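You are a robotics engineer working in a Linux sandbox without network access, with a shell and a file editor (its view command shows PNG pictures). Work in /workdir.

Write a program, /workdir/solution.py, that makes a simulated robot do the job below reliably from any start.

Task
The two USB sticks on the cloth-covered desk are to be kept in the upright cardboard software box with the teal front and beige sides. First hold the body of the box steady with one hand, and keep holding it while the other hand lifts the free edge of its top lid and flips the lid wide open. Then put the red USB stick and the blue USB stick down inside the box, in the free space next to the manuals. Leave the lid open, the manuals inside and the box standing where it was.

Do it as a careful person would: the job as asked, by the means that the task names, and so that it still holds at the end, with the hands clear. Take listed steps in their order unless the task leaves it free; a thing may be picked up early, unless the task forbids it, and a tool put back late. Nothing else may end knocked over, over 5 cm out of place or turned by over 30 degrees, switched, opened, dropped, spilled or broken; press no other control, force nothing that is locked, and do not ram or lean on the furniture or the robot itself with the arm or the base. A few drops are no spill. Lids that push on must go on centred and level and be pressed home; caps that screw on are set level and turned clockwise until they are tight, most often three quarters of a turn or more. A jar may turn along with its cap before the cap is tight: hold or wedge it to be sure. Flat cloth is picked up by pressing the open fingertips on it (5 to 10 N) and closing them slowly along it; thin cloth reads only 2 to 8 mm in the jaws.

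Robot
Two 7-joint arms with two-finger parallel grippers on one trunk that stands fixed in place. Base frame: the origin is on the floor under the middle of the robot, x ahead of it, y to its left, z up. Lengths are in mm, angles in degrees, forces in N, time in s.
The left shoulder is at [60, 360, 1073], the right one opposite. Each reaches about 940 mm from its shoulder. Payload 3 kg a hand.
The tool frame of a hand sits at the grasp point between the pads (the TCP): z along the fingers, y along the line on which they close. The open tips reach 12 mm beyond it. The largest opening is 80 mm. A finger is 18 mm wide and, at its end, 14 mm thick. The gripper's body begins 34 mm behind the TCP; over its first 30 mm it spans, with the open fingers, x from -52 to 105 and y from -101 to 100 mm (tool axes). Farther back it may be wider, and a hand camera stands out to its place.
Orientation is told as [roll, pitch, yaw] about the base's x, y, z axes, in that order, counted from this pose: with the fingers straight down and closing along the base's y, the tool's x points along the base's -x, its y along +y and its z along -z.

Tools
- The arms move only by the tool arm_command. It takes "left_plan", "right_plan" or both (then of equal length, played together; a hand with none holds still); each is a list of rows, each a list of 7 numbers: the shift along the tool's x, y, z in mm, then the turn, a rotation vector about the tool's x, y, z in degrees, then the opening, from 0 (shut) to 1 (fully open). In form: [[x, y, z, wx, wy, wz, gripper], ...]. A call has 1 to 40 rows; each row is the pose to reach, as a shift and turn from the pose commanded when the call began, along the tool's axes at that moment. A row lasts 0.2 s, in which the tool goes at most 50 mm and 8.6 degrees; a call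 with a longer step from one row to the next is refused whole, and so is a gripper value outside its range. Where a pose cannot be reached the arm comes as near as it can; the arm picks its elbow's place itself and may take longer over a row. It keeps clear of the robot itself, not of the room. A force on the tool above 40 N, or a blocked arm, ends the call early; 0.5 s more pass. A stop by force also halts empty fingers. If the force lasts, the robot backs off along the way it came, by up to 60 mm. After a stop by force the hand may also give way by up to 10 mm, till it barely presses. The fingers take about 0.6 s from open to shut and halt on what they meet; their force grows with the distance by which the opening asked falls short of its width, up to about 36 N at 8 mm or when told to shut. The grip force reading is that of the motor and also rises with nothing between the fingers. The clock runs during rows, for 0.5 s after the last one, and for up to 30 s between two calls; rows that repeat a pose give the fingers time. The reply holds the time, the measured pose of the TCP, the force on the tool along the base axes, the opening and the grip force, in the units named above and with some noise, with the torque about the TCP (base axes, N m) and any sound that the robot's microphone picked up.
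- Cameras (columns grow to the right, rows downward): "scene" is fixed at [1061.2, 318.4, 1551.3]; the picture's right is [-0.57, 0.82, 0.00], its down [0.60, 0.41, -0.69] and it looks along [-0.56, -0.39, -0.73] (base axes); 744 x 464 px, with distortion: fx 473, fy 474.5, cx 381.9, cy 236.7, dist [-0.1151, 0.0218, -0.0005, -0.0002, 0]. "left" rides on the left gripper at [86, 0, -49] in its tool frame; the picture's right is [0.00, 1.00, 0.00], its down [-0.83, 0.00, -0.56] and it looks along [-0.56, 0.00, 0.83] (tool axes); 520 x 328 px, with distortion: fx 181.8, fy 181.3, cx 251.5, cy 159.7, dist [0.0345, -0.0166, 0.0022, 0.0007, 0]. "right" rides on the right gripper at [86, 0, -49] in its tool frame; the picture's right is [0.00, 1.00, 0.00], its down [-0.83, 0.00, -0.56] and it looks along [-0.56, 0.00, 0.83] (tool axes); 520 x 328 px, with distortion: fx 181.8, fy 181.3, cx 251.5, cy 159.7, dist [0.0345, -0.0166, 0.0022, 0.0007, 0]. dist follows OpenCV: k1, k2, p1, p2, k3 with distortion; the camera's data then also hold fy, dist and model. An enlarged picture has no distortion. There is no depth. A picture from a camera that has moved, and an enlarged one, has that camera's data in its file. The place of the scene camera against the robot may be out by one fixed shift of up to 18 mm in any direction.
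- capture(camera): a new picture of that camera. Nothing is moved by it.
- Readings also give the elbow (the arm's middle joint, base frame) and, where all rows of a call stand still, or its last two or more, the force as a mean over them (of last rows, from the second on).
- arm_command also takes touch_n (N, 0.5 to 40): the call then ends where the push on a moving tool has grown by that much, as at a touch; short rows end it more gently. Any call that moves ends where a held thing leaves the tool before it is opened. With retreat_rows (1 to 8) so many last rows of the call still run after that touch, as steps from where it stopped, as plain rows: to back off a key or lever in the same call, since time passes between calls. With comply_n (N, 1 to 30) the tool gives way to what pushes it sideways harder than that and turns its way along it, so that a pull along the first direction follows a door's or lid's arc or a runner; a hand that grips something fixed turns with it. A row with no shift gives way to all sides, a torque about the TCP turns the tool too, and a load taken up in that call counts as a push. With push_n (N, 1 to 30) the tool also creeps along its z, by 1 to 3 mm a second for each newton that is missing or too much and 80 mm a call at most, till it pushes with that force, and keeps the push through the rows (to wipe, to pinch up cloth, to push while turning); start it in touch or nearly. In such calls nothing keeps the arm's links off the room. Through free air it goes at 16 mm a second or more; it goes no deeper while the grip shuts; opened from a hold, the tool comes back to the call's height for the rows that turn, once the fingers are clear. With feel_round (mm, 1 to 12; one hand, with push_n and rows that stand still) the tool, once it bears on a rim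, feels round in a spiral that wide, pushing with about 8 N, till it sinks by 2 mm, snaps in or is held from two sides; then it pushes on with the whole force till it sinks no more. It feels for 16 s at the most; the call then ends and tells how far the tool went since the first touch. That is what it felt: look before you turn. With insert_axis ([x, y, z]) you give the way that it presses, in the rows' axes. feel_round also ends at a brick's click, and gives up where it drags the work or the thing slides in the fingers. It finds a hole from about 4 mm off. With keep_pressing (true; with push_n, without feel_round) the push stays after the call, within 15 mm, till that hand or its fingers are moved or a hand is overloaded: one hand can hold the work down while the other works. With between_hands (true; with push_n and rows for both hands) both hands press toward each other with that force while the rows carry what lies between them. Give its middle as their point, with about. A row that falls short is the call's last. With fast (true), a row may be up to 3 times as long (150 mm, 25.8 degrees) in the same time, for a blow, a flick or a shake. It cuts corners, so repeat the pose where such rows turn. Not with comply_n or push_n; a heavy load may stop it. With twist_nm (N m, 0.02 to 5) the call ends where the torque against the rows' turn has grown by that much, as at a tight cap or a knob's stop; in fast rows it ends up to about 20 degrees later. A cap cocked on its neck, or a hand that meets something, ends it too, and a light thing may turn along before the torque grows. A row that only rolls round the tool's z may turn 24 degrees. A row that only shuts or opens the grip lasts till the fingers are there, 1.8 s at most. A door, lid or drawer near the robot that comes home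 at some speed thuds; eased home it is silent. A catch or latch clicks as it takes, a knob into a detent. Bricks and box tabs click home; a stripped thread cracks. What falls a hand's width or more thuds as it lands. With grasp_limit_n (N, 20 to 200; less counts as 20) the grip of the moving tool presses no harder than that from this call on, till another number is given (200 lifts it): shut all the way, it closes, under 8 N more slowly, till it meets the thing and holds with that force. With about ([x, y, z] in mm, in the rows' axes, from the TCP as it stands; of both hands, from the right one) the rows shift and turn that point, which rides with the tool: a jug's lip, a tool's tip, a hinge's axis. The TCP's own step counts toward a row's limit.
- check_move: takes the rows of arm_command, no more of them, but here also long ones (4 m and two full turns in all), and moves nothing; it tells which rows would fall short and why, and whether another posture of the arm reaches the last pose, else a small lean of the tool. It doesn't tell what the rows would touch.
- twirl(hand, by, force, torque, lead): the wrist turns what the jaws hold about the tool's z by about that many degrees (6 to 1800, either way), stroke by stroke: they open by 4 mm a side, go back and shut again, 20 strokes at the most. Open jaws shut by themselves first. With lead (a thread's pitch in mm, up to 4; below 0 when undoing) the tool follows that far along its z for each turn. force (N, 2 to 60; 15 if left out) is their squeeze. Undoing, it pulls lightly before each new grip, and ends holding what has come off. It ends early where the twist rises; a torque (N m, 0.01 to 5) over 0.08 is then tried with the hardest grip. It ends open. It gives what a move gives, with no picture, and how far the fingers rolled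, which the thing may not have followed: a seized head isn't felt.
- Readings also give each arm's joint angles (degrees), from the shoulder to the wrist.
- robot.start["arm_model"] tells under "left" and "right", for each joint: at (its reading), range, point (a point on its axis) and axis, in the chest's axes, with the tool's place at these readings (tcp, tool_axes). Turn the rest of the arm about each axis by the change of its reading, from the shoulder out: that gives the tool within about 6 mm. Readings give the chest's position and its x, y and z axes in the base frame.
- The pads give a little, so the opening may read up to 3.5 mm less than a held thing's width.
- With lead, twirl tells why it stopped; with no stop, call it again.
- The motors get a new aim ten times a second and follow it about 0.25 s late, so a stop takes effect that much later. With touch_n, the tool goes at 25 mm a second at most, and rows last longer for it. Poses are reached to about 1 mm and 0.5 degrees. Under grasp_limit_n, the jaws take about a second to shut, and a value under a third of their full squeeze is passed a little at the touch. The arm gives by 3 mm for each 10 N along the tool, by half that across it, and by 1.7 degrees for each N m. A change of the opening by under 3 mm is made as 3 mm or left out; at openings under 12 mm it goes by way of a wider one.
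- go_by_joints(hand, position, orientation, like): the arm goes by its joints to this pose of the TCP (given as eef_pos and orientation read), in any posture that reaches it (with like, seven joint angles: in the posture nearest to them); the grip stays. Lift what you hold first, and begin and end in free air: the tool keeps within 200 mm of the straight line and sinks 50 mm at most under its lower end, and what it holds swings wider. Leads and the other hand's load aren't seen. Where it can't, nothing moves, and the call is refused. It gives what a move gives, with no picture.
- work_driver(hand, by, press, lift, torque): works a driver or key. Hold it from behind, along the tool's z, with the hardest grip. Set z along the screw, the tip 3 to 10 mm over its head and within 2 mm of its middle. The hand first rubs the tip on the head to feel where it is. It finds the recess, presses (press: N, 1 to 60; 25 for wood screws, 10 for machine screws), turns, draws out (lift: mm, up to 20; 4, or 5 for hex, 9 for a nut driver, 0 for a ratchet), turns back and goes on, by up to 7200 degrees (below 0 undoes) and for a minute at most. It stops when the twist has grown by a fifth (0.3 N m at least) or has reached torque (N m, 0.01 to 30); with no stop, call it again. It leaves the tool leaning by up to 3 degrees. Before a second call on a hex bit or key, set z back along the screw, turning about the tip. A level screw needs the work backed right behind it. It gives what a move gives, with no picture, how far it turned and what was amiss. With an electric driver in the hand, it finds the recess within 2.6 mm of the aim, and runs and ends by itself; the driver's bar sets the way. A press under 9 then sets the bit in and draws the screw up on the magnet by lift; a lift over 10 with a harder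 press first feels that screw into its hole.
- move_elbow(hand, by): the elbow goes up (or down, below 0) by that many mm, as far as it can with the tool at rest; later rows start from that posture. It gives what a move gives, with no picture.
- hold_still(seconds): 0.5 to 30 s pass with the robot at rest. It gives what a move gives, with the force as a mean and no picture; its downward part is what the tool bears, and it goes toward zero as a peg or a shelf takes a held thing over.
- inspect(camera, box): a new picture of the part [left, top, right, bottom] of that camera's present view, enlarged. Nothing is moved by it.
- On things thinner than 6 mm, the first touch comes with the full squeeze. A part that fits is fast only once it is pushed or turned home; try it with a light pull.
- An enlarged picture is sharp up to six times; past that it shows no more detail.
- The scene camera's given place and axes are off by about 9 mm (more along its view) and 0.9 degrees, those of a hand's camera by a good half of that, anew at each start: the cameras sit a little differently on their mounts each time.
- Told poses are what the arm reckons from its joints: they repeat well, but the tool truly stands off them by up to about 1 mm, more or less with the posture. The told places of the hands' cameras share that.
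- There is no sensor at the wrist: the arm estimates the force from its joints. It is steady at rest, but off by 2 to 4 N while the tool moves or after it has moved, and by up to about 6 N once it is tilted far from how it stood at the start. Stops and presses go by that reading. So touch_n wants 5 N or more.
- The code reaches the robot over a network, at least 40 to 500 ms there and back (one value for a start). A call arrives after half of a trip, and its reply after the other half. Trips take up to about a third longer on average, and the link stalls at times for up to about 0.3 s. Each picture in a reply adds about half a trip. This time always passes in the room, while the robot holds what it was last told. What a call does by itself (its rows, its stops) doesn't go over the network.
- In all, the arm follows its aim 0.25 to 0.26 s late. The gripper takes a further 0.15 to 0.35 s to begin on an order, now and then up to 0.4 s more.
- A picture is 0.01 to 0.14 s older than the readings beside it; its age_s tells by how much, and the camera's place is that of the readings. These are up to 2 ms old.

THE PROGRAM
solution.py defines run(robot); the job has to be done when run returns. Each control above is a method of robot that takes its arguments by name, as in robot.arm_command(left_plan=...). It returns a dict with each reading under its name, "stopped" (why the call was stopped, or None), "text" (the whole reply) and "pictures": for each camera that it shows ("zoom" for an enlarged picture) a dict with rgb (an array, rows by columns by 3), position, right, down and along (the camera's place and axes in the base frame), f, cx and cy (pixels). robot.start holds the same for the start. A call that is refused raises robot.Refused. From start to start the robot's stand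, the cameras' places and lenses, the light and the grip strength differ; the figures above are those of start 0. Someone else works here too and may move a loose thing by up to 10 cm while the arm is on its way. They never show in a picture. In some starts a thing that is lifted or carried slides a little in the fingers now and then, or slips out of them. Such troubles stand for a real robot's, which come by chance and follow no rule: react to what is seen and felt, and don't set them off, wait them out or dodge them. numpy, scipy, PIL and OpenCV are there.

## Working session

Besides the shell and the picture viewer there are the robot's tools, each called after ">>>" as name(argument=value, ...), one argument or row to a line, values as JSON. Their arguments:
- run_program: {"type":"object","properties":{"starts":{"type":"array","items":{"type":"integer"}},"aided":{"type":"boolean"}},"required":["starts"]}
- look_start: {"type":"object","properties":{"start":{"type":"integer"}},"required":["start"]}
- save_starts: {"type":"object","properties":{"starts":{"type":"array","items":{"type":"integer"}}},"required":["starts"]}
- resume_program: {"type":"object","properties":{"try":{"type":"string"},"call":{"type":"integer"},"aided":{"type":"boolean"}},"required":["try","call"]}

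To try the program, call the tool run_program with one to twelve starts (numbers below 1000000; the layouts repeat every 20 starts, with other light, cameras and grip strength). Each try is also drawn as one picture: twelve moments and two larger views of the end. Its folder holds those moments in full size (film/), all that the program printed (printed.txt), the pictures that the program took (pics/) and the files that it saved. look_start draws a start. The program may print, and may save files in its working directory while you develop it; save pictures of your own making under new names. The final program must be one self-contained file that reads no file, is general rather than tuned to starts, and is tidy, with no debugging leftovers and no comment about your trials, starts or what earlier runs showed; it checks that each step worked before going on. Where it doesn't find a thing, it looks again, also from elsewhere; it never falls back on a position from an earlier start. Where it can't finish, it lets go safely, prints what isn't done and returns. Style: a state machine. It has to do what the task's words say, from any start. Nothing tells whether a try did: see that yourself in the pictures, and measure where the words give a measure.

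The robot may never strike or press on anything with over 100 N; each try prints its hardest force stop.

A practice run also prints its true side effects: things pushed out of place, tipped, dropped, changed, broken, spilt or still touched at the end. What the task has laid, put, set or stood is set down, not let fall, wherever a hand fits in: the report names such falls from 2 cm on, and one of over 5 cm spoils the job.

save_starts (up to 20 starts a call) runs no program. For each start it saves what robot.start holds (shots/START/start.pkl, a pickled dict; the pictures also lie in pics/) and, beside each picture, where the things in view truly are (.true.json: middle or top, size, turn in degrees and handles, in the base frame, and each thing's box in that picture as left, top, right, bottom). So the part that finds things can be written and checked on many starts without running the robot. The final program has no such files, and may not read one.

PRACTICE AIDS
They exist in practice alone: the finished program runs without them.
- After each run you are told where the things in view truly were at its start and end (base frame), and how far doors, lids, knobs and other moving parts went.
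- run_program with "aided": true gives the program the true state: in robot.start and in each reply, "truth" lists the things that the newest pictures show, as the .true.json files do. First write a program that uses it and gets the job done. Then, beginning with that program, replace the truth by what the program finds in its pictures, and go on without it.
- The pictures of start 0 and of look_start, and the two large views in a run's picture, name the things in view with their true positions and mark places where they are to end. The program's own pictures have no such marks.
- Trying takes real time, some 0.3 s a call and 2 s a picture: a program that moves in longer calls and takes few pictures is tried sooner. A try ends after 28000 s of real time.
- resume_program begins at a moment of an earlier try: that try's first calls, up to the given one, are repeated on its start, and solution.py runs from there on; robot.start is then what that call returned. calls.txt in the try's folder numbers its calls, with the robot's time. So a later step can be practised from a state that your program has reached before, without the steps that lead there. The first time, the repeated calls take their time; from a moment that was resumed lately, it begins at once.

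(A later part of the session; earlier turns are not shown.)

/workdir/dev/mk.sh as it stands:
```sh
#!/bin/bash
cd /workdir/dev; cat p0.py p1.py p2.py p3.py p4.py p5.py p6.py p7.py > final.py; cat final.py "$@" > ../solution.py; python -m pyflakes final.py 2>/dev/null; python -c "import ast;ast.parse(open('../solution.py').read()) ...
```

```bash
cd /workdir && cat dev/p6.py && sed -n 1,300p dev/p7.py
```

```text
# ---------------------------------------------------------------- ways to take a stick and to put it in

MARGIN_COSTS = {10: 2, 6: 3.3, 3: 10.7, 0: 25, -2.5: 35}


def leaning(tilt, heading=0.0):
    """Tool axes with the fingers down and tilted toward the heading, and the camera on that side."""
    return turn(Z, heading) @ turn(Y, -tilt) @ FLIPPED


def raised(pose, height):
    return pose[0] + height * Z, pose[1]


def at_level(pose, level):
    return np.r_[pose[0][:2], level], pose[1]


@dataclass(frozen=True)
class Grasp:
    """A way to take a stick, tilted so that it will point into the gap."""
    side: str
    quarter: int                         # the heading, in quarter turns from the stick's; odd: across its longer side
    tilt: float
    skew: float
    roll: float
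    behind: float                        # from the stick's middle back to the hand

    def by_ends(self, stick):
        return self.quarter % 2 == 1 and not stick.upright

    def over_prop(self, stick):
        """Whether the fingers come down near whatever holds one end of the stick up."""
        return stick.propped and (1, 0, -1, 0)[self.quarter] * self.tilt * stick.lean[1] >= 0

    def centred(self, stick):
        return self.behind == (2 if stick.upright or self.by_ends(stick) else 10)

    def suits(self, stick):
        """Whether both pads get enough of the stick."""
        if self.by_ends(stick):
            return abs(self.tilt) > 15 and 0 < self.behind <= 12 - 0.6 * abs(self.skew) and not self.roll
        if stick.upright:
            return 0 < self.behind <= (10 if abs(self.tilt) > 15 else 8) and abs(self.skew) < 20 and not self.roll
        if abs(self.skew) > 20:
            return self.behind in ((10, 2) if abs(self.skew) < 30 else (2,)) and not self.roll
        return self.behind in (10, -10, 18) or (self.behind == 24 and self.tilt > 25 and not self.roll)

    def width(self, stick):
        return 2 * stick.half_sizes[1 - self.quarter % 2] + PLUG * self.by_ends(stick)

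    def opening(self, stick):
        return 80 if self.by_ends(stick) else self.width(stick) + max(17, abs(self.skew))

    def heading(self, stick):
        return stick.pose[3] + 90 * self.quarter

    def pose(self, stick):
        """The hand's pose when its fingertips touch the ground beside the stick, or flank the top of an upright one."""
        axes = turn(Z, self.heading(stick) + self.skew) @ turn(X, self.roll) @ leaning(self.tilt)
        tips = grid([-9, 9], np.array([-1, 1]) * (self.opening(stick) / 2 + 12), [12]) @ axes.T
        behind = self.behind * np.sign(self.tilt) * turn(Z, self.heading(stick)) @ X
        level = stick.top - 17 if stick.upright else stick.ground
        return np.r_[stick.pose[:2] - behind[:2], level - tips[:, 2].min()], axes

    def held(self, stick):
        """The stick's centre and axes in tool axes, once the pads have drawn it straight."""
        point, axes = replace(self, skew=0).pose(stick)
        centre, body = replace(stick, lean=(0, 0)).frame()
        pivot = turn(Z, stick.pose[3]) @ [*stick.lean, 0] @ axes[:, 1]
        return (centre - point) @ axes * [1, 0, 1], turn(Y, pivot) @ axes.T @ body


def grasps(stick, nearer_side, failed):
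    """All grasps as (cost, grasp, margin to keep from other things), the best first and those like failed ones later."""
    choices = []
    for values in product(("left", "right"), range(4), (28, 35, 20, 40, 12, 4, -20, -30, -40), (0, 8, -8, 12, -12, 16, -16, 28, -28, 40, -40),
                          (0, 6, -6, 10, -10), (10, 2, 4.5, 8, -10, 18, 24)):
        grasp = Grasp(*values)
        if grasp.suits(stick):
            cost = (abs(abs(grasp.tilt) - 29) / 8 + max(-grasp.tilt, 0) ** 2 / 200 + abs(grasp.skew) / 10 + 6 * (abs(grasp.skew) > 20)
                    + abs(grasp.roll) + 5 * (not grasp.centred(stick)) + 2 * (grasp.behind > 20) + 4 * grasp.by_ends(stick)
                    + 30 * grasp.over_prop(stick) + 5 * (grasp.side != nearer_side) - np.cos(np.radians(grasp.heading(stick))))
            alike = [other for other in failed if (other.side, other.quarter) == (grasp.side, grasp.quarter)]
            cost += sum(1.5 + 3 * (other.tilt == grasp.tilt) + 2 * (other.behind == grasp.behind) for other in alike)
            choices += [(cost + extra, grasp, margin) for margin, extra in MARGIN_COSTS.items()]
    return sorted(choices, key=lambda choice: choice[0])


@dataclass(frozen=True)
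class Insertion:
    """A way to lower a held stick into the gap, with its broad face along the gap."""
    along: float                         # where along the gap
    face: float
    spin: float
    lean: float
    across: float = 0                    # from the middle of the gap

    def pose(self, box, gap, held):
        """The hand's pose when the stick's lower end is level with the rim."""
        centre, body = held
        stick_axes = turn(Z, box[3]) @ turn(X, self.lean) @ turn(Y, self.spin) @ turn(X, self.face)
        lower_end = -stick_axes @ (STICK * np.round(stick_axes[2]))
        axes = stick_axes @ body.T
        return placed(box, [self.along, gap + self.across, 0])[0, 0] - lower_end - axes @ centre, axes


def insertion_depth(obstacles, pose, openings):
    return min(18, *(headroom(obstacles, pose, opening, 3) for opening in openings))


def insertions(box, gap, held, obstacles, openings, along):
    """The insertions that get the stick below the rim, the best first."""
    choices = []
    for values in product((along, -along), (90, -90), (90, -90, 0, 180), (0, 10, -10)):
        insertion = Insertion(*values)
        pose = insertion.pose(box, gap, held)
        depth = insertion_depth(obstacles, pose, openings)
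        if depth > -4 and pose[1][2, 2] < 0.1:
            toward_front = pose[1][:, 2] @ turn(Z, box[3]) @ Y
            choices.append((abs(insertion.lean) + 4 * (insertion.along != along) + 3 * toward_front - depth, insertion))
    return [choice[1] for choice in sorted(choices, key=lambda choice: choice[0])]


# ---------------------------------------------------------------- the job

TRIES = 20                               # of each state, for each stick
SHIFTS, REGRIPS, LOOKS = 8, 4, 4         # for each stick
EASY_GRASP, FAIR_GRASP = 5.6, 15         # costs; a stick with no easy grasp is first shifted to a better place
WIDE_OPEN = 135
SIDEWAYS = leaning(90)
PARKED = {"left": np.array([520.0, 560.0, 1200.0]), "right": np.array([520.0, -560.0, 1200.0])}
UPRIGHT_POSTURE = {"left": (15, 10, 5, 95, 0, 80, -150), "right": (5, 18, 6, 92, -2, 70, -168)}
HOLDING_POSTURE = (72, 66, -27, 69, -95, 53, -39)

# Places in the box's axes.
HOLD = np.array([20 - HALF_LENGTH, 0, -75])
BEFORE_HOLD = HOLD + [-80, 0, 20]
ASIDE = np.array([-150, 200, 60])
OVERHEAD = np.array([-5, -18, 170])
HINGE = np.array([-5, -HALF_WIDTH, 0])
SEARCH_PLACES = [(x, y, -BOX_HEIGHT) for y in (320, 60, 580, -200) for x in (30, -110, 170)]
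ALONG_GAP = {"red": 25, "blue": -25}


@dataclass(frozen=True)
class Route:
    top: tuple                           # a pose that is high enough to swing to
    joints: np.ndarray                   # the posture there
    above: tuple                         # straight above the first of the poses
    poses: list
    ground: float


@dataclass(frozen=True)
class Plan:
    grasp: Grasp
    route: Route
    shift: Stick = None                  # where the stick is set down, if it is not carried to the box


class Job:
    """The state machine. Each state does one step, checks it and gives the next state, or raises Trouble."""

    def __init__(self, robot):
        self.link = Link(robot)
        self.left, self.right = Hand(self.link, "left"), Hand(self.link, "right")
        self.box, self.lid = None, 0.0
        self.pattern, self.gap, self.floor = None, None, None
        self.at_box = False              # the left hand is at the box, or on its way there
        self.waiting, self.stowed = ["red", "blue"], []
        self.first_seen = {}             # by colour: the stick and the obstacles round it
        self.last_seen = {}              # by colour: a point
        self.desk = np.inf               # its height, once the fingertips have felt it
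        self.options = {}                # the grasps that are not yet ruled out, in order
        self.plan, self.failed_grasps, self.failed_insertions = None, [], []
        self.tries = Counter()
        self.stick, self.obstacles = None, np.empty((0, 3))
        self.carrier, self.grasp, self.held, self.insertion = self.left, None, None, None

    @property
    def colour(self):
        return self.waiting[0] if self.waiting else None

    @property
    def carrying(self):
        return self.grasp is not None and self.carrier.asked_opening == 0 and self.carrier.opening > 6

    def run(self):
        after_trouble = {self.hold_box: self.find_box, self.pick: self.find_stick,
                         **dict.fromkeys((self.shift, self.carry, self.insert, self.put_back), self.regain)}
        state = self.calibrate
        while state:
            self.tries[state, self.colour] += 1
            try:
                state = state() if self.tries[state, self.colour] <= TRIES else self.give_up(state)
            except Trouble as trouble:
                print(f"{state.__name__}: {trouble}")
                state = after_trouble.get(state, state)
        undone = ["open the lid"] if self.lid < WIDE_OPEN else []
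        undone += [f"put the {colour} stick in the box" for colour in ALONG_GAP if colour not in self.stowed]
        print("Not done: " + ", ".join(undone) if undone else "Done: the lid is open and both sticks are in the box.")

    def give_up(self, state):
        print(f"{state.__name__}: given up")
        if state == self.withdraw:
            return None
        if self.gap is None:
            return self.withdraw
        with suppress(Trouble):
            self.put_back()
        with suppress(Trouble):
            if self.carrying:
                self.carrier.move(at_level(self.carrier.pose, self.stick.ground), step=5, touch_n=6)
                self.carrier.grip(80)
        return self.next_stick()

    def next_stick(self):
        self.waiting.pop(0)
        self.failed_grasps, self.failed_insertions = [], []
        return self.find_stick if self.waiting else self.withdraw

    # ------------------------------------------------------------ moving about

    def by_box(self, offset, axes=FLIPPED):
        return placed(self.box, offset)[0, 0], turn(Z, self.box[3]) @ axes

    def safe_level(self, start, end):
        """How high a hand must be to swing from one point to another."""
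        near_box = np.linalg.norm(np.linspace(start, end, 20)[:, :2] - self.box[:2], axis=1).min() < 205
        return self.box[2] + (160 if near_box else 60)

    def surroundings(self):
        return np.r_[self.obstacles, box_points(self.box, self.lid, self.gap)]

    def route(self, hand, poses, ground):
        """The route through the poses; None if no posture of the arm reaches them all."""
        point = poses[0][0]
        above = top = at_level(poses[0], max(self.safe_level(hand.point, point), point[2]))
        if not hand.arm.within_reach(top):
            top, above = hand.arm.drawn_in(top), at_level(above, max(self.box[2] + 10, point[2]))
        joints = hand.arm.posture([top, above, *poses], [hand.joints, *Arm.SEEDS], self.surroundings(), ground)
        return None if joints is None else Route(top, joints, above, poses, ground)

    def can_go_straight(self, hand, poses, ground):
        return hand.arm.follow([hand.pose, *poses], hand.joints, self.surroundings(), ground) is not None and hand.reaches(poses)

    def travel(self, hand, route):
        """Goes to above the route's first pose: straight if the arm's posture allows, else drawn in and by the joints."""
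        require(route, f"the {hand.side} hand cannot reach its aim")
        self.park(self.right if hand is self.left else self.left)
        hand.rise_to(self.safe_level(hand.point, route.above[0]))
        if self.can_go_straight(hand, [route.top, route.above, *route.poses], route.ground):
            hand.go(route.top)
        else:
            if hand.point[0] > route.top[0][0] + 30:
                hand.move((np.r_[route.top[0][0], hand.point[1:]], hand.axes))
            loaded = self.carrying
            try:
                hand.swing(route.top, route.joints)
            except Trouble:
                if loaded:
                    raise
                self.park(hand)
                hand.swing(route.top, route.joints)
        if route.above is not route.top:
            hand.go(route.above)

    def park(self, hand):
        pose = PARKED[hand.side], FLIPPED
        if np.linalg.norm(hand.point - pose[0]) > 10:
            if self.box is not None:
                hand.rise_to(self.safe_level(hand.point, pose[0]))
            hand.swing(pose, hand.arm.inverse(pose, UPRIGHT_POSTURE[hand.side]))

    def leave_box(self):
        if self.at_box:
            self.left.grip(80)
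            back = turn(Z, self.box[3]) @ X * (local(self.box, self.left.point)[0] - BEFORE_HOLD[0])
            self.left.go((self.left.point - back, self.left.axes), self.by_box(ASIDE, SIDEWAYS))
            self.at_box = False

    def view_from_above(self, shift=(0, 0, 0), span=340):
        self.right.rise_to(self.box[2] + 60)
        self.right.go(self.by_box(OVERHEAD + shift))
        return self.right.look(self.by_box([0, -20, 0])[0], span)

    def locate_box(self):
        """Measures the box from above with the right hand's camera, from elsewhere if need be; gives the view."""
        for shift, span in (((0, 0, 0), 340), ((30, 0, 50), 560), ((10, 40, 30), 560)):
            view = self.view_from_above(shift, span)
            box = measure_box(view, self.box, self.pattern)
            if box is not None:
                self.box = box
                return view
        raise Trouble("the box is not seen from above")

    # ------------------------------------------------------------ states: the box

    def calibrate(self):
        for hand in (self.left, self.right):
            if not hand.calibrate(self.link.robot.start["pictures"][hand.side]):
                hand.grip(80)
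                hand.calibrate(self.link.capture(hand.side))
        return self.find_box

    def find_box(self):
        self.leave_box()
        views = [View(self.link.capture("scene")), self.left.look(), self.right.look()]
        for place in (None, (560, -120, 1220), (560, -400, 1220), (700, -300, 1220), (500, -250, 1150)):
            self.park(self.right)
            if place:
                self.right.go((np.array(place), leaning(20)))
                views = [views[0], *views[-2:], self.right.look()]
            rough, score = search_box(views)
            if score > 2.2:
                self.right.go((rough[:3] + [15, -18, 200], FLIPPED))
                box = measure_box(self.right.look(rough[:3], 420), rough, height_known=False)
                if box is not None:
                    self.box = box
                    return self.hold_box
        raise Trouble("the box is not found")

    def hold_box(self):
        aside = self.by_box(ASIDE, SIDEWAYS)
        self.park(self.right)
        self.left.swing(aside, self.left.arm.inverse(aside, HOLDING_POSTURE))
        self.at_box = True
        self.left.go(self.by_box(BEFORE_HOLD, SIDEWAYS), step=30)
        for short in (45, 0):
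            self.locate_box()
            self.left.go(self.by_box(HOLD - short * X, SIDEWAYS), step=10, touch_n=8)
        self.locate_box()
        require(np.linalg.norm(local(self.box, self.left.point) - HOLD) < 7, "the box has moved")
        self.left.grip(0, grasp_limit_n=20)
        require(self.holding_box(), "the fingers did not close on the box")
        return self.open_lid

    def holding_box(self):
        return abs(self.left.opening - 2 * HALF_WIDTH) < 5

    def open_lid(self):
        """One pad pushes against the lid's free edge, rolls it up by friction and then sweeps it over."""
        view = self.locate_box() if self.lid < 10 else self.view_from_above()
        angle = lid_angle(view, self.box)
        require(angle is not None, "the lid is not made out")
        self.lid = angle
        if angle >= WIDE_OPEN:
            self.pattern = top_pattern(view, self.box)[0]
            return self.let_go
        require(self.holding_box(), "the box is no longer held")
        axes = turn(X, 5) @ FLIPPED

        def pad_at(angle, radius, out=0.0, depth=4):
            return self.by_box(HINGE + turn(X, angle) @ Y * radius + out * Y - axes @ [0, -40, depth], axes)

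        start = pad_at(max(angle, 0), 2 * HALF_WIDTH, out=7 if angle < 40 else 15)
        self.right.go(raised(start, 30))
        self.right.go(start, step=5, touch_n=8)
        if angle < 40:
            require(self.right.move(pad_at(max(angle, 0), 2 * HALF_WIDTH, out=-10), step=1, touch_n=5), "the lid's edge is not felt")
            radius = np.linalg.norm((local(self.box, self.right.point) + axes @ [0, -40, 4] - HINGE)[1:])
            self.lid = 40
            self.right.go(*[pad_at(a, radius) for a in np.linspace(max(angle, 0), 40, 11)[1:]], step=2)
        self.right.go(*[pad_at(a, 48, depth=12) for a in np.linspace(max(angle, 50), 162, 15)], step=8)
        return self.open_lid

    def let_go(self):
        self.leave_box()
        self.survey_box()
        return self.find_stick

    def survey_box(self):
        """Measures the open box and the gap beside the manuals, and notes how they look."""
        view = self.locate_box()
        gap = find_gap(view, self.box)
        require(gap is not None, "no free space is seen beside the manuals")
        self.pattern, self.gap = top_pattern(view, self.box)[0], gap
        self.floor = self.look_into_gap()

    def look_into_gap(self):
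        return gap_floor(self.right.look(self.by_box([0, self.gap, -BOX_HEIGHT])[0], 260), self.box, self.gap)

    # ------------------------------------------------------------ states: the sticks

    def scan(self, target):
        """Three views from above the target; gives the hand that took them, its poses and the views."""
        along, before, _ = local(self.box, target)
        hand = self.left if before > -60 else self.right
        if abs(along) < 110 and -10 < before < 110:       # the box's front hides and mirrors what lies close to it
            target = target + turn(Z, self.box[3]) @ Y * min(110 - before, 70)
        outward = unit((target - hand.arm.pivots[0]) * [1, 1, 0])
        aside = np.cross(Z, outward)
        for back, tilt in ((55, 25), (95, 25), (55, 5), (135, 25), (175, 25), (215, 25), (255, 25), (15, 5), (-25, 5)):
            middle = np.r_[target[:2], max(self.box[2] + 60, target[2] + 140)] - back * outward
            poses = [(middle + shift, leaning(tilt, bearing(outward))) for shift in (50 * aside, -50 * outward, -50 * aside)]
            route = self.route(hand, poses, self.box[2] - BOX_HEIGHT)
            if route:
                break
        self.travel(hand, route)
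        views = []
        for pose in poses:
            hand.go(pose)
            views.append(hand.look())
        hand.cast = np.median([view.cast() for view in views], 0)
        return hand, poses, [view.without(hand.cast) for view in views]

    def grounds(self):
        """The heights at which a stick may come to rest."""
        return self.box[2] + np.arange(-BOX_HEIGHT - 135, 10, 6)

    def recognise(self, hand, views, colour):
        """The stick of that colour in the views, confirmed by a closer look; or None."""
        tested = []
        for score, guess in search_stick(views, colour, self.grounds()):
            # From above, an upright stick looks like a key of the keyboard; but it reaches higher over the desk.
            likely = score > 0.75 and guess.ground > self.desk - 13 if guess.upright else score > 0.5
            new = all(np.linalg.norm((guess.centre - other.centre)[:2]) > 20 or guess.upright != other.upright for other in tested)
            if likely and new and len(tested) < 3:
                tested.append(guess)
                stick = confirm_stick(hand.look(guess.centre, 150), colour, guess)
                if stick:
                    return stick
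        return None
```

```bash
cd /workdir && sed -n 301,600p dev/p7.py; cat dev/wrap.py dev/x6.py dev/lg.sh
```

```text
    def look_closely(self, hand, poses, sighting):
        """Measures a sighted stick from the poses of a scan; from farther aside if it is upright, or was not made out."""
        wider = (60 * sighting.upright + 30 * self.tries["not made out", self.colour]) % 90
        aside, views = unit(poses[0][0] - poses[-1][0]), []
        for (point, axes), side in zip(poses[::-1], (-1, 0, 1)):
            hand.move((point + side * wider * aside, axes))
            views.append(hand.look(sighting.centre, 150).without(hand.cast))
        stick = settle_stick(views, self.colour, sighting, self.grounds())
        self.tries["not made out", self.colour] += stick is None
        require(stick, f"the {self.colour} stick is not made out where it was sighted")
        return stick

    def find_stick(self):
        """Looks where the stick was last seen, then all over the desk; measures it and the things round it."""
        self.obstacles, earlier = np.empty((0, 3)), None
        places = [self.last_seen[self.colour]] if self.colour in self.last_seen else []
        places += list(placed(self.box, SEARCH_PLACES)[0])
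        for _ in range(len(places) + 4):
            if not places:
                break
            hand, poses, views = self.scan(places[0])
            sticks = {colour: self.recognise(hand, views, colour) for colour in self.waiting}
            self.last_seen.update({colour: stick.centre for colour, stick in sticks.items() if stick})
            sighting, earlier = sticks.pop(self.colour) or earlier, None
            if not sighting:
                places.pop(0)
            elif np.linalg.norm((sighting.centre - places[0])[:2]) > 40:
                places.insert(0, sighting.centre)
                earlier = sighting       # from straight above, an upright stick may not show
            else:
                stick = self.look_closely(hand, poses, sighting)
                if self.stick and np.linalg.norm((stick.centre - self.stick.centre)[:2]) > 15:
                    self.failed_grasps = []
                points = raised_points(views, int(hand.camera.project([11, 0, 13])[1]), stick.ground)
                others = [other.top_points() for other in sticks.values() if other]
                self.stick, self.obstacles = stick, np.vstack([points[~stick.covers(points)], *others])
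                self.first_seen.setdefault(self.colour, (self.stick, self.obstacles))
                return self.choose
        print(f"The {self.colour} stick is not found.")
        return self.next_stick()

    def obstacles_near(self, stick, reach=330):
        points = self.surroundings()
        return points[(np.linalg.norm(points[:, :2] - stick.pose[:2], axis=1) < reach) & (points[:, 2] > stick.ground + 7)]

    def has_room(self, grasp, place, obstacles, margin):
        pose = grasp.pose(place)
        camera_clear = (pose[0] + pose[1] @ CAMERA_CORNER)[2] > min(self.desk, place.ground) + 8
        in_reach = getattr(self, grasp.side).arm.within_reach(pose)
        return camera_clear and in_reach and headroom(obstacles, pose, grasp.opening(self.stick), margin) > 0

    def feasible_grasps(self, most, places):
        """The grasps up to that cost that can hold the stick at each of the places, with their routes; the best first."""
        obstacles, tested = list(map(self.obstacles_near, places)), set()

        def room(grasp, margin, k):
            return self.has_room(grasp, places[k], obstacles[k], margin)

        for option in [option for option in self.options if option[0] <= most]:
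            _, grasp, margin = option
            if not room(grasp, margin, 0):
                del self.options[option]
            elif grasp not in tested and all(room(grasp, max(margin, 3), k) for k in range(1, len(places))):
                tested.add(grasp)
                poses = [grasp.pose(place) for place in places]
                way = poses if len(poses) == 1 else self.hop(grasp, *poses)
                route = self.route(getattr(self, grasp.side), way, min(place.ground for place in places))
                if route:
                    yield grasp, route

    def hop(self, grasp, start, end):
        """The poses that take a held stick from start to end, no higher than it takes to clear what lies between."""
        obstacles, opening = self.obstacles_near(self.stick, np.inf), grasp.width(self.stick)
        level = 40 + max(pose[0][2] - min(headroom(obstacles, pose, opening, 10), 0) for pose in between([start, end], 20, 8))
        return [start, at_level(start, level), at_level(end, level), end]

    def plan_carry(self, most):
        for grasp, route in self.feasible_grasps(most, [self.stick]):
            if self.plan_insertion(getattr(self, grasp.side), grasp, grasp.held(self.stick)):
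                return Plan(grasp, route)
        return None

    def better_places(self):
        """Where the stick lay at first, places on the way there, and a place off its prop; adds the things seen there."""
        stick, (home, obstacles) = self.stick, self.first_seen[self.colour]
        back, ways = home.pose - stick.pose, []
        back[2:] = home.ground - stick.ground, (back[3] + 90) % 180 - 90
        if np.linalg.norm(back) > 20:
            self.obstacles = np.unique(np.r_[self.obstacles, obstacles[~stick.covers(obstacles)]], axis=0)
            ways = [back * [part, part, 1, part] for part in ((1, 0.7, 0.4) if abs(back[2]) < 16 else [1])] + [back * [1, 1, 1, 0]]
        if stick.propped:
            downhill = stick.frame()[1][:, 0] * np.sign(stick.lean[1])
            ways.append(np.r_[45 * unit(downhill[:2]), 27 * downhill[2], 0])
        return [Stick(stick.pose + way, stick.attitude) for way in ways]

    def plan_shift(self):
        if self.tries[self.shift, self.colour] < SHIFTS:
            for most, place in product((FAIR_GRASP, np.inf), self.better_places()):
                for grasp, route in self.feasible_grasps(most, [self.stick, place]):
                    return Plan(grasp, route, place)
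        return None

    def choose(self):
        nearer_side = "left" if local(self.box, self.stick.centre)[1] > -40 else "right"
        self.options = dict.fromkeys(grasps(self.stick, nearer_side, self.failed_grasps))
        easy = np.inf if self.stick.upright else -np.inf if self.stick.propped else EASY_GRASP
        self.plan = self.plan_carry(easy) or self.plan_shift() or self.plan_carry(np.inf)
        if self.plan:
            return self.pick
        print(f"No grasp reaches the {self.colour} stick.")
        self.tries["no grasp", self.colour] += 1
        return self.find_stick if self.tries["no grasp", self.colour] < LOOKS else self.next_stick()

    def pick(self):
        grasp, planned = self.plan.grasp, self.stick
        hand = self.carrier = getattr(self, grasp.side)
        self.failed_grasps.append(grasp)
        self.travel(hand, self.plan.route)
        self.grasp, hand.asked_opening = grasp, grasp.opening(self.stick)
        crowded = np.any(self.obstacles_near(planned, 45)[:, 2] > planned.top + 5)
        for height in (70, 30 if planned.upright else 25):
            hand.go(raised(grasp.pose(self.stick), height), touch_n=10)
            stick, share = measure_stick([hand.look(self.stick.centre, 130)], self.colour, self.stick)
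            off = stick.pose - planned.pose
            if share > 0.6 and np.linalg.norm(off[:2]) < 8 and abs(off[3]) < 10:
                self.stick = replace(planned, pose=stick.pose)
            else:
                require(crowded and share < 0.85, f"the {self.colour} stick is no longer where it was")
        pose = grasp.pose(self.stick)
        hand.go(raised(pose, 12), step=5, touch_n=8)
        hand.move(raised(pose, 2 if grasp.over_prop(planned) else 0 if planned.upright else -6), step=1, touch_n=6)
        short = hand.point[2] - pose[0][2]
        require(short < (9 if planned.attitude == "on edge" else 5), "the fingertips did not come down beside the stick")
        self.desk = min(self.desk, self.stick.ground + short)
        if grasp.roll:
            hand.move(raised(hand.pose, -abs(grasp.roll) / 6))       # the lower finger rises as it closes
        hand.grip(0, grasp_limit_n=200)
        if abs(hand.opening - grasp.width(self.stick)) > 3.5:
            hand.grip(grasp.opening(self.stick))
            raise Trouble("the fingers did not close on the stick")
        if crowded:                      # out from under whatever may overhang the stick
            hand.move((hand.point + 4 * Z - 8 * unit(hand.axes[:, 2] * [1, 1, 0]), hand.axes), step=3, touch_n=8)
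        self.failed_grasps.pop()
        self.held, self.failed_insertions = grasp.held(self.stick), []
        return self.shift if self.plan.shift else self.carry

    def shift(self):
        *way, end = self.hop(self.grasp, self.carrier.pose, self.grasp.pose(self.plan.shift))
        self.carrier.go(*way[1:], raised(end, 30), step=5, touch_n=10)
        self.stick = self.plan.shift
        return self.set_down()

    def set_down(self):
        self.carrier.move(raised(self.grasp.pose(self.stick), -14), step=1.5, touch_n=6)
        self.carrier.grip(self.grasp.opening(self.stick))
        self.carrier.move(raised(self.carrier.pose, 30), step=8)
        self.last_seen[self.colour] = self.stick.centre
        return self.find_stick

    def sits_well(self):
        """Measures how the stick sits in the fingers; tells whether that is good enough to go on."""
        hand = self.carrier
        require(self.carrying, "the stick has slipped out")
        centre, body = self.grasp.held(self.stick)
        held = measure_held(hand.look(hand.point + hand.axes @ self.held[0], 130), self.colour, hand.pose, self.held)
        self.held = held or self.held
        downward = -self.grasp.pose(self.stick)[1][2]
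        sunk, turned = (self.held[0] - centre) @ downward, angle_between(body, self.held[1])
        firm = held is not None and (self.stick.upright or sunk < 0.9 * self.stick.half_sizes[2] and turned < 8)
        return firm or self.tries[self.put_back, self.colour] >= REGRIPS

    def insertion_poses(self, insertion, grasp, held):
        """Far from the box, near it, where the stick meets the rim, and where it is let go."""
        entry = insertion.pose(self.box, self.gap, held)
        depth = insertion_depth(box_points(self.box, self.lid, self.gap), entry, self.openings(grasp))
        back = -unit(entry[1][:, 2] * [1, 1, 0])
        front = turn(Z, self.box[3]) @ Y
        near = at_level((entry[0] + 55 * back, entry[1]), max(self.box[2] + 60, entry[0][2] + 35))
        far = near[0] + (180 * back if abs(back @ front) > 0.5 else 235 * front), near[1]
        return far, near, entry, raised(entry, -depth)

    def openings(self, grasp):
        return grasp.width(self.stick), grasp.opening(self.stick)

    def plan_insertion(self, hand, grasp, held):
        obstacles = box_points(self.box, self.lid, self.gap)
        for insertion in insertions(self.box, self.gap, held, obstacles, self.openings(grasp), ALONG_GAP[self.colour])[:6]:
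            poses = self.insertion_poses(insertion, grasp, held)
            route = insertion not in self.failed_insertions and self.route(hand, poses, self.box[2] - BOX_HEIGHT)
            if route:
                return insertion, route
        return None

    def bring(self, route):
        """Takes the held stick to where a route begins; low over the desk if the arm allows, so that it cannot fall far."""
        require(route, f"the {self.carrier.side} hand cannot reach its aim")
        ends = [at_level(pose, self.box[2] - BOX_HEIGHT + 15) for pose in (self.carrier.pose, route.above)]
        low = self.hop(self.grasp, *ends)[1:3]
        if self.can_go_straight(self.carrier, [*low, *route.poses], route.ground):
            self.carrier.go(*low, step=30)
        else:
            self.travel(self.carrier, route)

    def carry(self):
        hand = self.carrier
        hand.rise_to(self.stick.top + 60)
        if not self.sits_well():
            print(f"The {self.colour} stick has slid in the fingers.")
            return self.put_back
        plan = self.plan_insertion(hand, self.grasp, self.held)
        if not plan:
            print(f"The {self.colour} stick cannot be put in as it is held.")
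            self.failed_grasps.append(self.grasp)
            return self.put_back
        self.insertion, route = plan
        self.failed_insertions.append(self.insertion)
        self.bring(route)
        return self.insert

    def insert(self):
        """Lowers the stick into the gap, a little to either side if it meets something, and lets go once it is in."""
        hand = self.carrier

        def poses(across=0):
            return self.insertion_poses(replace(self.insertion, across=across), self.grasp, self.held)

        if hand is self.left:
            self.survey_box()
            self.park(self.right)
        require(self.carrying, "the stick has slipped out")
        far, near, entry, _ = poses()
        hand.go(far, near, at_level(entry, near[0][2]), step=30)
        for across in (0, 5, -5, 9, -9):
            require(self.sits_well(), "the stick has slid in the fingers")
            _, _, entry, inside = poses(across)
            require(inside[0][2] < entry[0][2] + 4, "the stick has turned in the fingers")
            hand.go(raised(entry, 25), raised(entry, 15), step=5, touch_n=8)
            stopped = hand.move(inside, step=2, touch_n=6)
            require(self.carrying, "the stick has slipped out")
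            if hand.point[2] < (entry[0][2] - 12 if stopped else inside[0][2] + 3):
                hand.grip(self.grasp.opening(self.stick))
                return self.check_stick
            hand.go(raised(entry, 25), step=10)
        raise Trouble("the stick does not go into the gap")

    def regain(self):
        """After trouble with a stick in hand: tries again if it is still there, else looks for it."""
        self.carrier.rise_to(self.box[2] + 60)
        if self.carrying:
            return self.carry
        self.last_seen[self.colour] = np.r_[self.carrier.point[:2], self.stick.pose[2]]
        return self.check_stick if np.linalg.norm(self.carrier.point[:2] - self.box[:2]) < 120 else self.find_stick

    def put_back(self):
        """Sets the held stick down at a better place if the hand has room there, else where it was taken."""
        if not self.carrying:
            return self.find_stick
        places = [place for place in self.better_places() if self.has_room(self.grasp, place, self.obstacles_near(place), 6)]
        for place in [*places, self.stick]:
            route = self.route(self.carrier, [self.grasp.pose(place)], place.ground)
            if route:
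                break
        self.bring(route)
        self.stick = place
        self.carrier.move(raised(self.grasp.pose(place), 45), touch_n=8)
        return self.set_down()

    def check_stick(self):
        hand = self.carrier
        hand.rise_to(self.box[2] + 65)
        hand.go(self.insertion_poses(self.insertion, self.grasp, self.held)[0])
        if hand is self.right:
            self.park(hand)
        view = self.locate_box()
        on_top = [stick for score, stick in search_stick([view], self.colour, self.box[2] + np.arange(-9, 4, 4)) if score > 0.4 and not stick.upright]
        floor, before = self.look_into_gap(), self.floor
        self.floor = floor
        if not on_top and floor_change(before, floor) > 4.5:
            self.stowed.append(self.colour)
            return self.next_stick()
        print(f"The {self.colour} stick is not in the gap.")
        self.last_seen[self.colour] = self.box[:3]
        return self.find_stick

    def withdraw(self):
        if self.box is not None:
            self.right.rise_to(self.box[2] + 120)
            self.leave_box()
            self.left.rise_to(self.box[2] + 60)
        self.park(self.right)
        return None


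def run(robot):
    Job(robot).run()


# ---- development wrapper
import pickle, time as _t, sys as _s
np.set_printoptions(precision=1, suppress=True, linewidth=250)
_LOG = open('log.txt', 'w'); _DATA = []; _p = print; _JOB = [None]; _KNOWN = {}
def log(*a): _p(*a, file=_LOG, flush=True)
def print(*a): log('>>>', *a); _p(*[str(x)[:110] for x in a])
def _state():
    f = _s._getframe(); names = []
    while f:
        if isinstance(f.f_locals.get('self'), Job): names.append(f.f_code.co_name)
        f = f.f_back
    return '.'.join(names[-2::-1])
_call = Link.call
def _logged(self, name, **a):
    j = _JOB[0]; st = _state()
    rep = _call(self, name, **a); r = self.readings
    if name in ('capture', 'inspect'):
        pic = list(rep['pictures'].values())[0]
        _DATA.append(dict(tag=st, colour=j.colour, side=a['camera'], cam=pic, truth=rep.get('truth'), box=j.box, stick=None if j.stick is None else j.stick.pose, read={k: v for k, v in r.items() if k not in ('pictures', 'truth', 'arm_model', 'text')}))
        log(f'  [{len(_DATA) - 1}] {st} {name} {a["camera"]}')
        for t in rep.get('truth') or []:
            if t['name'] in ('usb stick', 'software box'):
                key = (t['name'], *[round(v / 4) for v in t['centre']])
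                if not any(k[0] == t['name'] and np.abs(np.subtract(v, t['centre'])).max() < 3 for k, v in _KNOWN.items()):
                    _KNOWN[key] = t['centre']; log('        TRUE', t['name'], t['centre'], t['yaw'], t['tilt'])
    elif name == 'check_move':
        log('       CHECK_MOVE', rep['text'][:200])
    else:
        s = a.get('hand') or ('left' if 'left_plan' in a else 'right')
        log(f't={r["time_s"]:.1f} {st} {name[:2]} {s[0]}', np.array(r[s + '_eef_pos']), np.round(r[s + '_orientation']).astype(int), 'F', np.round(r[s + '_contact_force']).astype(int), 'o', r[s + '_opening'], 'e', np.round(r[s + '_elbow']).astype(int), 'STOP ' + rep['stopped'][:90] if rep['stopped'] else '', rep.get('heard', ''))
    return rep
Link.call = _logged
def _spy(name, show):
    f = globals()[name]
    def g(*a, **k):
        t = _t.process_time(); out = f(*a, **k); log('      ', name, show(out), '%.1fs' % (_t.process_time() - t)); return out
    globals()[name] = g
for _n in ('search_box', 'measure_box', 'lid_angle', 'find_gap', 'measure_stick', 'floor_change'): _spy(_n, lambda o: str(o).replace('array', '').replace('np.float', 'f'))
_spy('search_stick', lambda o: [(round(float(s), 2), p.pose.round().astype(int).tolist(), p.attitude) for s, p in o[:6:2]])
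_spy('measure_held', lambda o: o and (o[0], np.degrees(np.arctan2(o[1][2, 0], o[1][0, 0])).round(1)))
_spy('raised_points', len)
_pg = Job.choose
def choose(self):
    _DATA.append(dict(tag='obstacles', points=self.obstacles, stick=self.stick.pose, attitude=self.stick.attitude, box=self.box))
    t = _t.process_time(); out = _pg(self); p = self.plan
    if p is None: return out
    log('       PLAN', self.stick, p.grasp, p.route.joints, p.shift and p.shift.pose, '%.1fs' % (_t.process_time() - t))
    _p('plan', self.stick.pose.round(), self.stick.attitude, np.round(self.stick.lean) if np.abs(self.stick.lean).max() > 1 else '', *vars(p.grasp).values(), p.shift.pose.round() if p.shift else ''); return out
Job.choose = choose
def run(robot):
    _JOB[0] = j = Job(robot)
    try: j.run()
    finally:
        pickle.dump(dict(start=robot.start, data=_DATA, mount={h.side: h.camera.eye for h in (j.left, j.right)}), open('data.pkl', 'wb'))
        _p('t', j.link.readings['time_s'])

import os as _os
_rng = np.random.default_rng(int.from_bytes(_os.urandom(4), 'little')); _done = Counter()
_send = Hand.send
def send(self, path, command='arm_command', **options):
    j = _JOB[0]; st = _state()
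    p = {'carry.bring': 0.5, 'carry.bring.travel': 0.5, 'insert': 0.45}.get(st, 0)
    if command == 'arm_command' and self is j.carrier and j.carrying and len(path) >= 3 and not options and _done[j.colour] < 2 and _rng.random() < p:
        _done[j.colour] += 1; n = dict(_done); _done[j.colour] = 9
        k = int(_rng.integers(0, len(path) - 1)); point, axes = self.pose
        rows = [[*(q - point) @ axes, *Rotation.from_matrix(axes.T @ a).as_rotvec(degrees=True), 0 if i < k else min(self.opening + 8, 80) / 80] for i, (q, a) in enumerate(path[:k + 3])]
        self.link.call(command, **{f"{self.side}_plan": np.array(rows).tolist()})
        self.grip(0); _done[j.colour] = n[j.colour]
        _p('DROP', st, (self.point - j.box[:3]).round())
        self.asked_opening = 0; return {'stopped': 'dropped'}
    return _send(self, path, command, **options)
Hand.send = send
#!/bin/bash
grep -v "^  \[" /workdir/runs/$1/log.txt | sed -E 's/\.(go|move|send|grip|look|confirm)//g; s/ +/ /g' | cut -c1-${2:-175}
```

```bash
cd /workdir && dev/mk.sh wrap.py x6.py && dev/lg.sh 031_start149 150 | grep -n ">>>\|PLAN" | head -20
```

```text
1579 final.py
69: PLAN Stick(pose=array([855.8, 1.3, 753.4, 0.4]), attitude='flat', lean=(np.float64(5.51353807042153e-05), np.float64(-5.4571994588962095e-05))) Grasp
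117: PLAN Stick(pose=array([616. , 180.5, 754.4, 0.4]), attitude='flat', lean=(np.float64(0.00011246346404847658), np.float64(-0.0002860447964760823))) Gr
147:>>> Done: the lid is open and both sticks are in the box.
```

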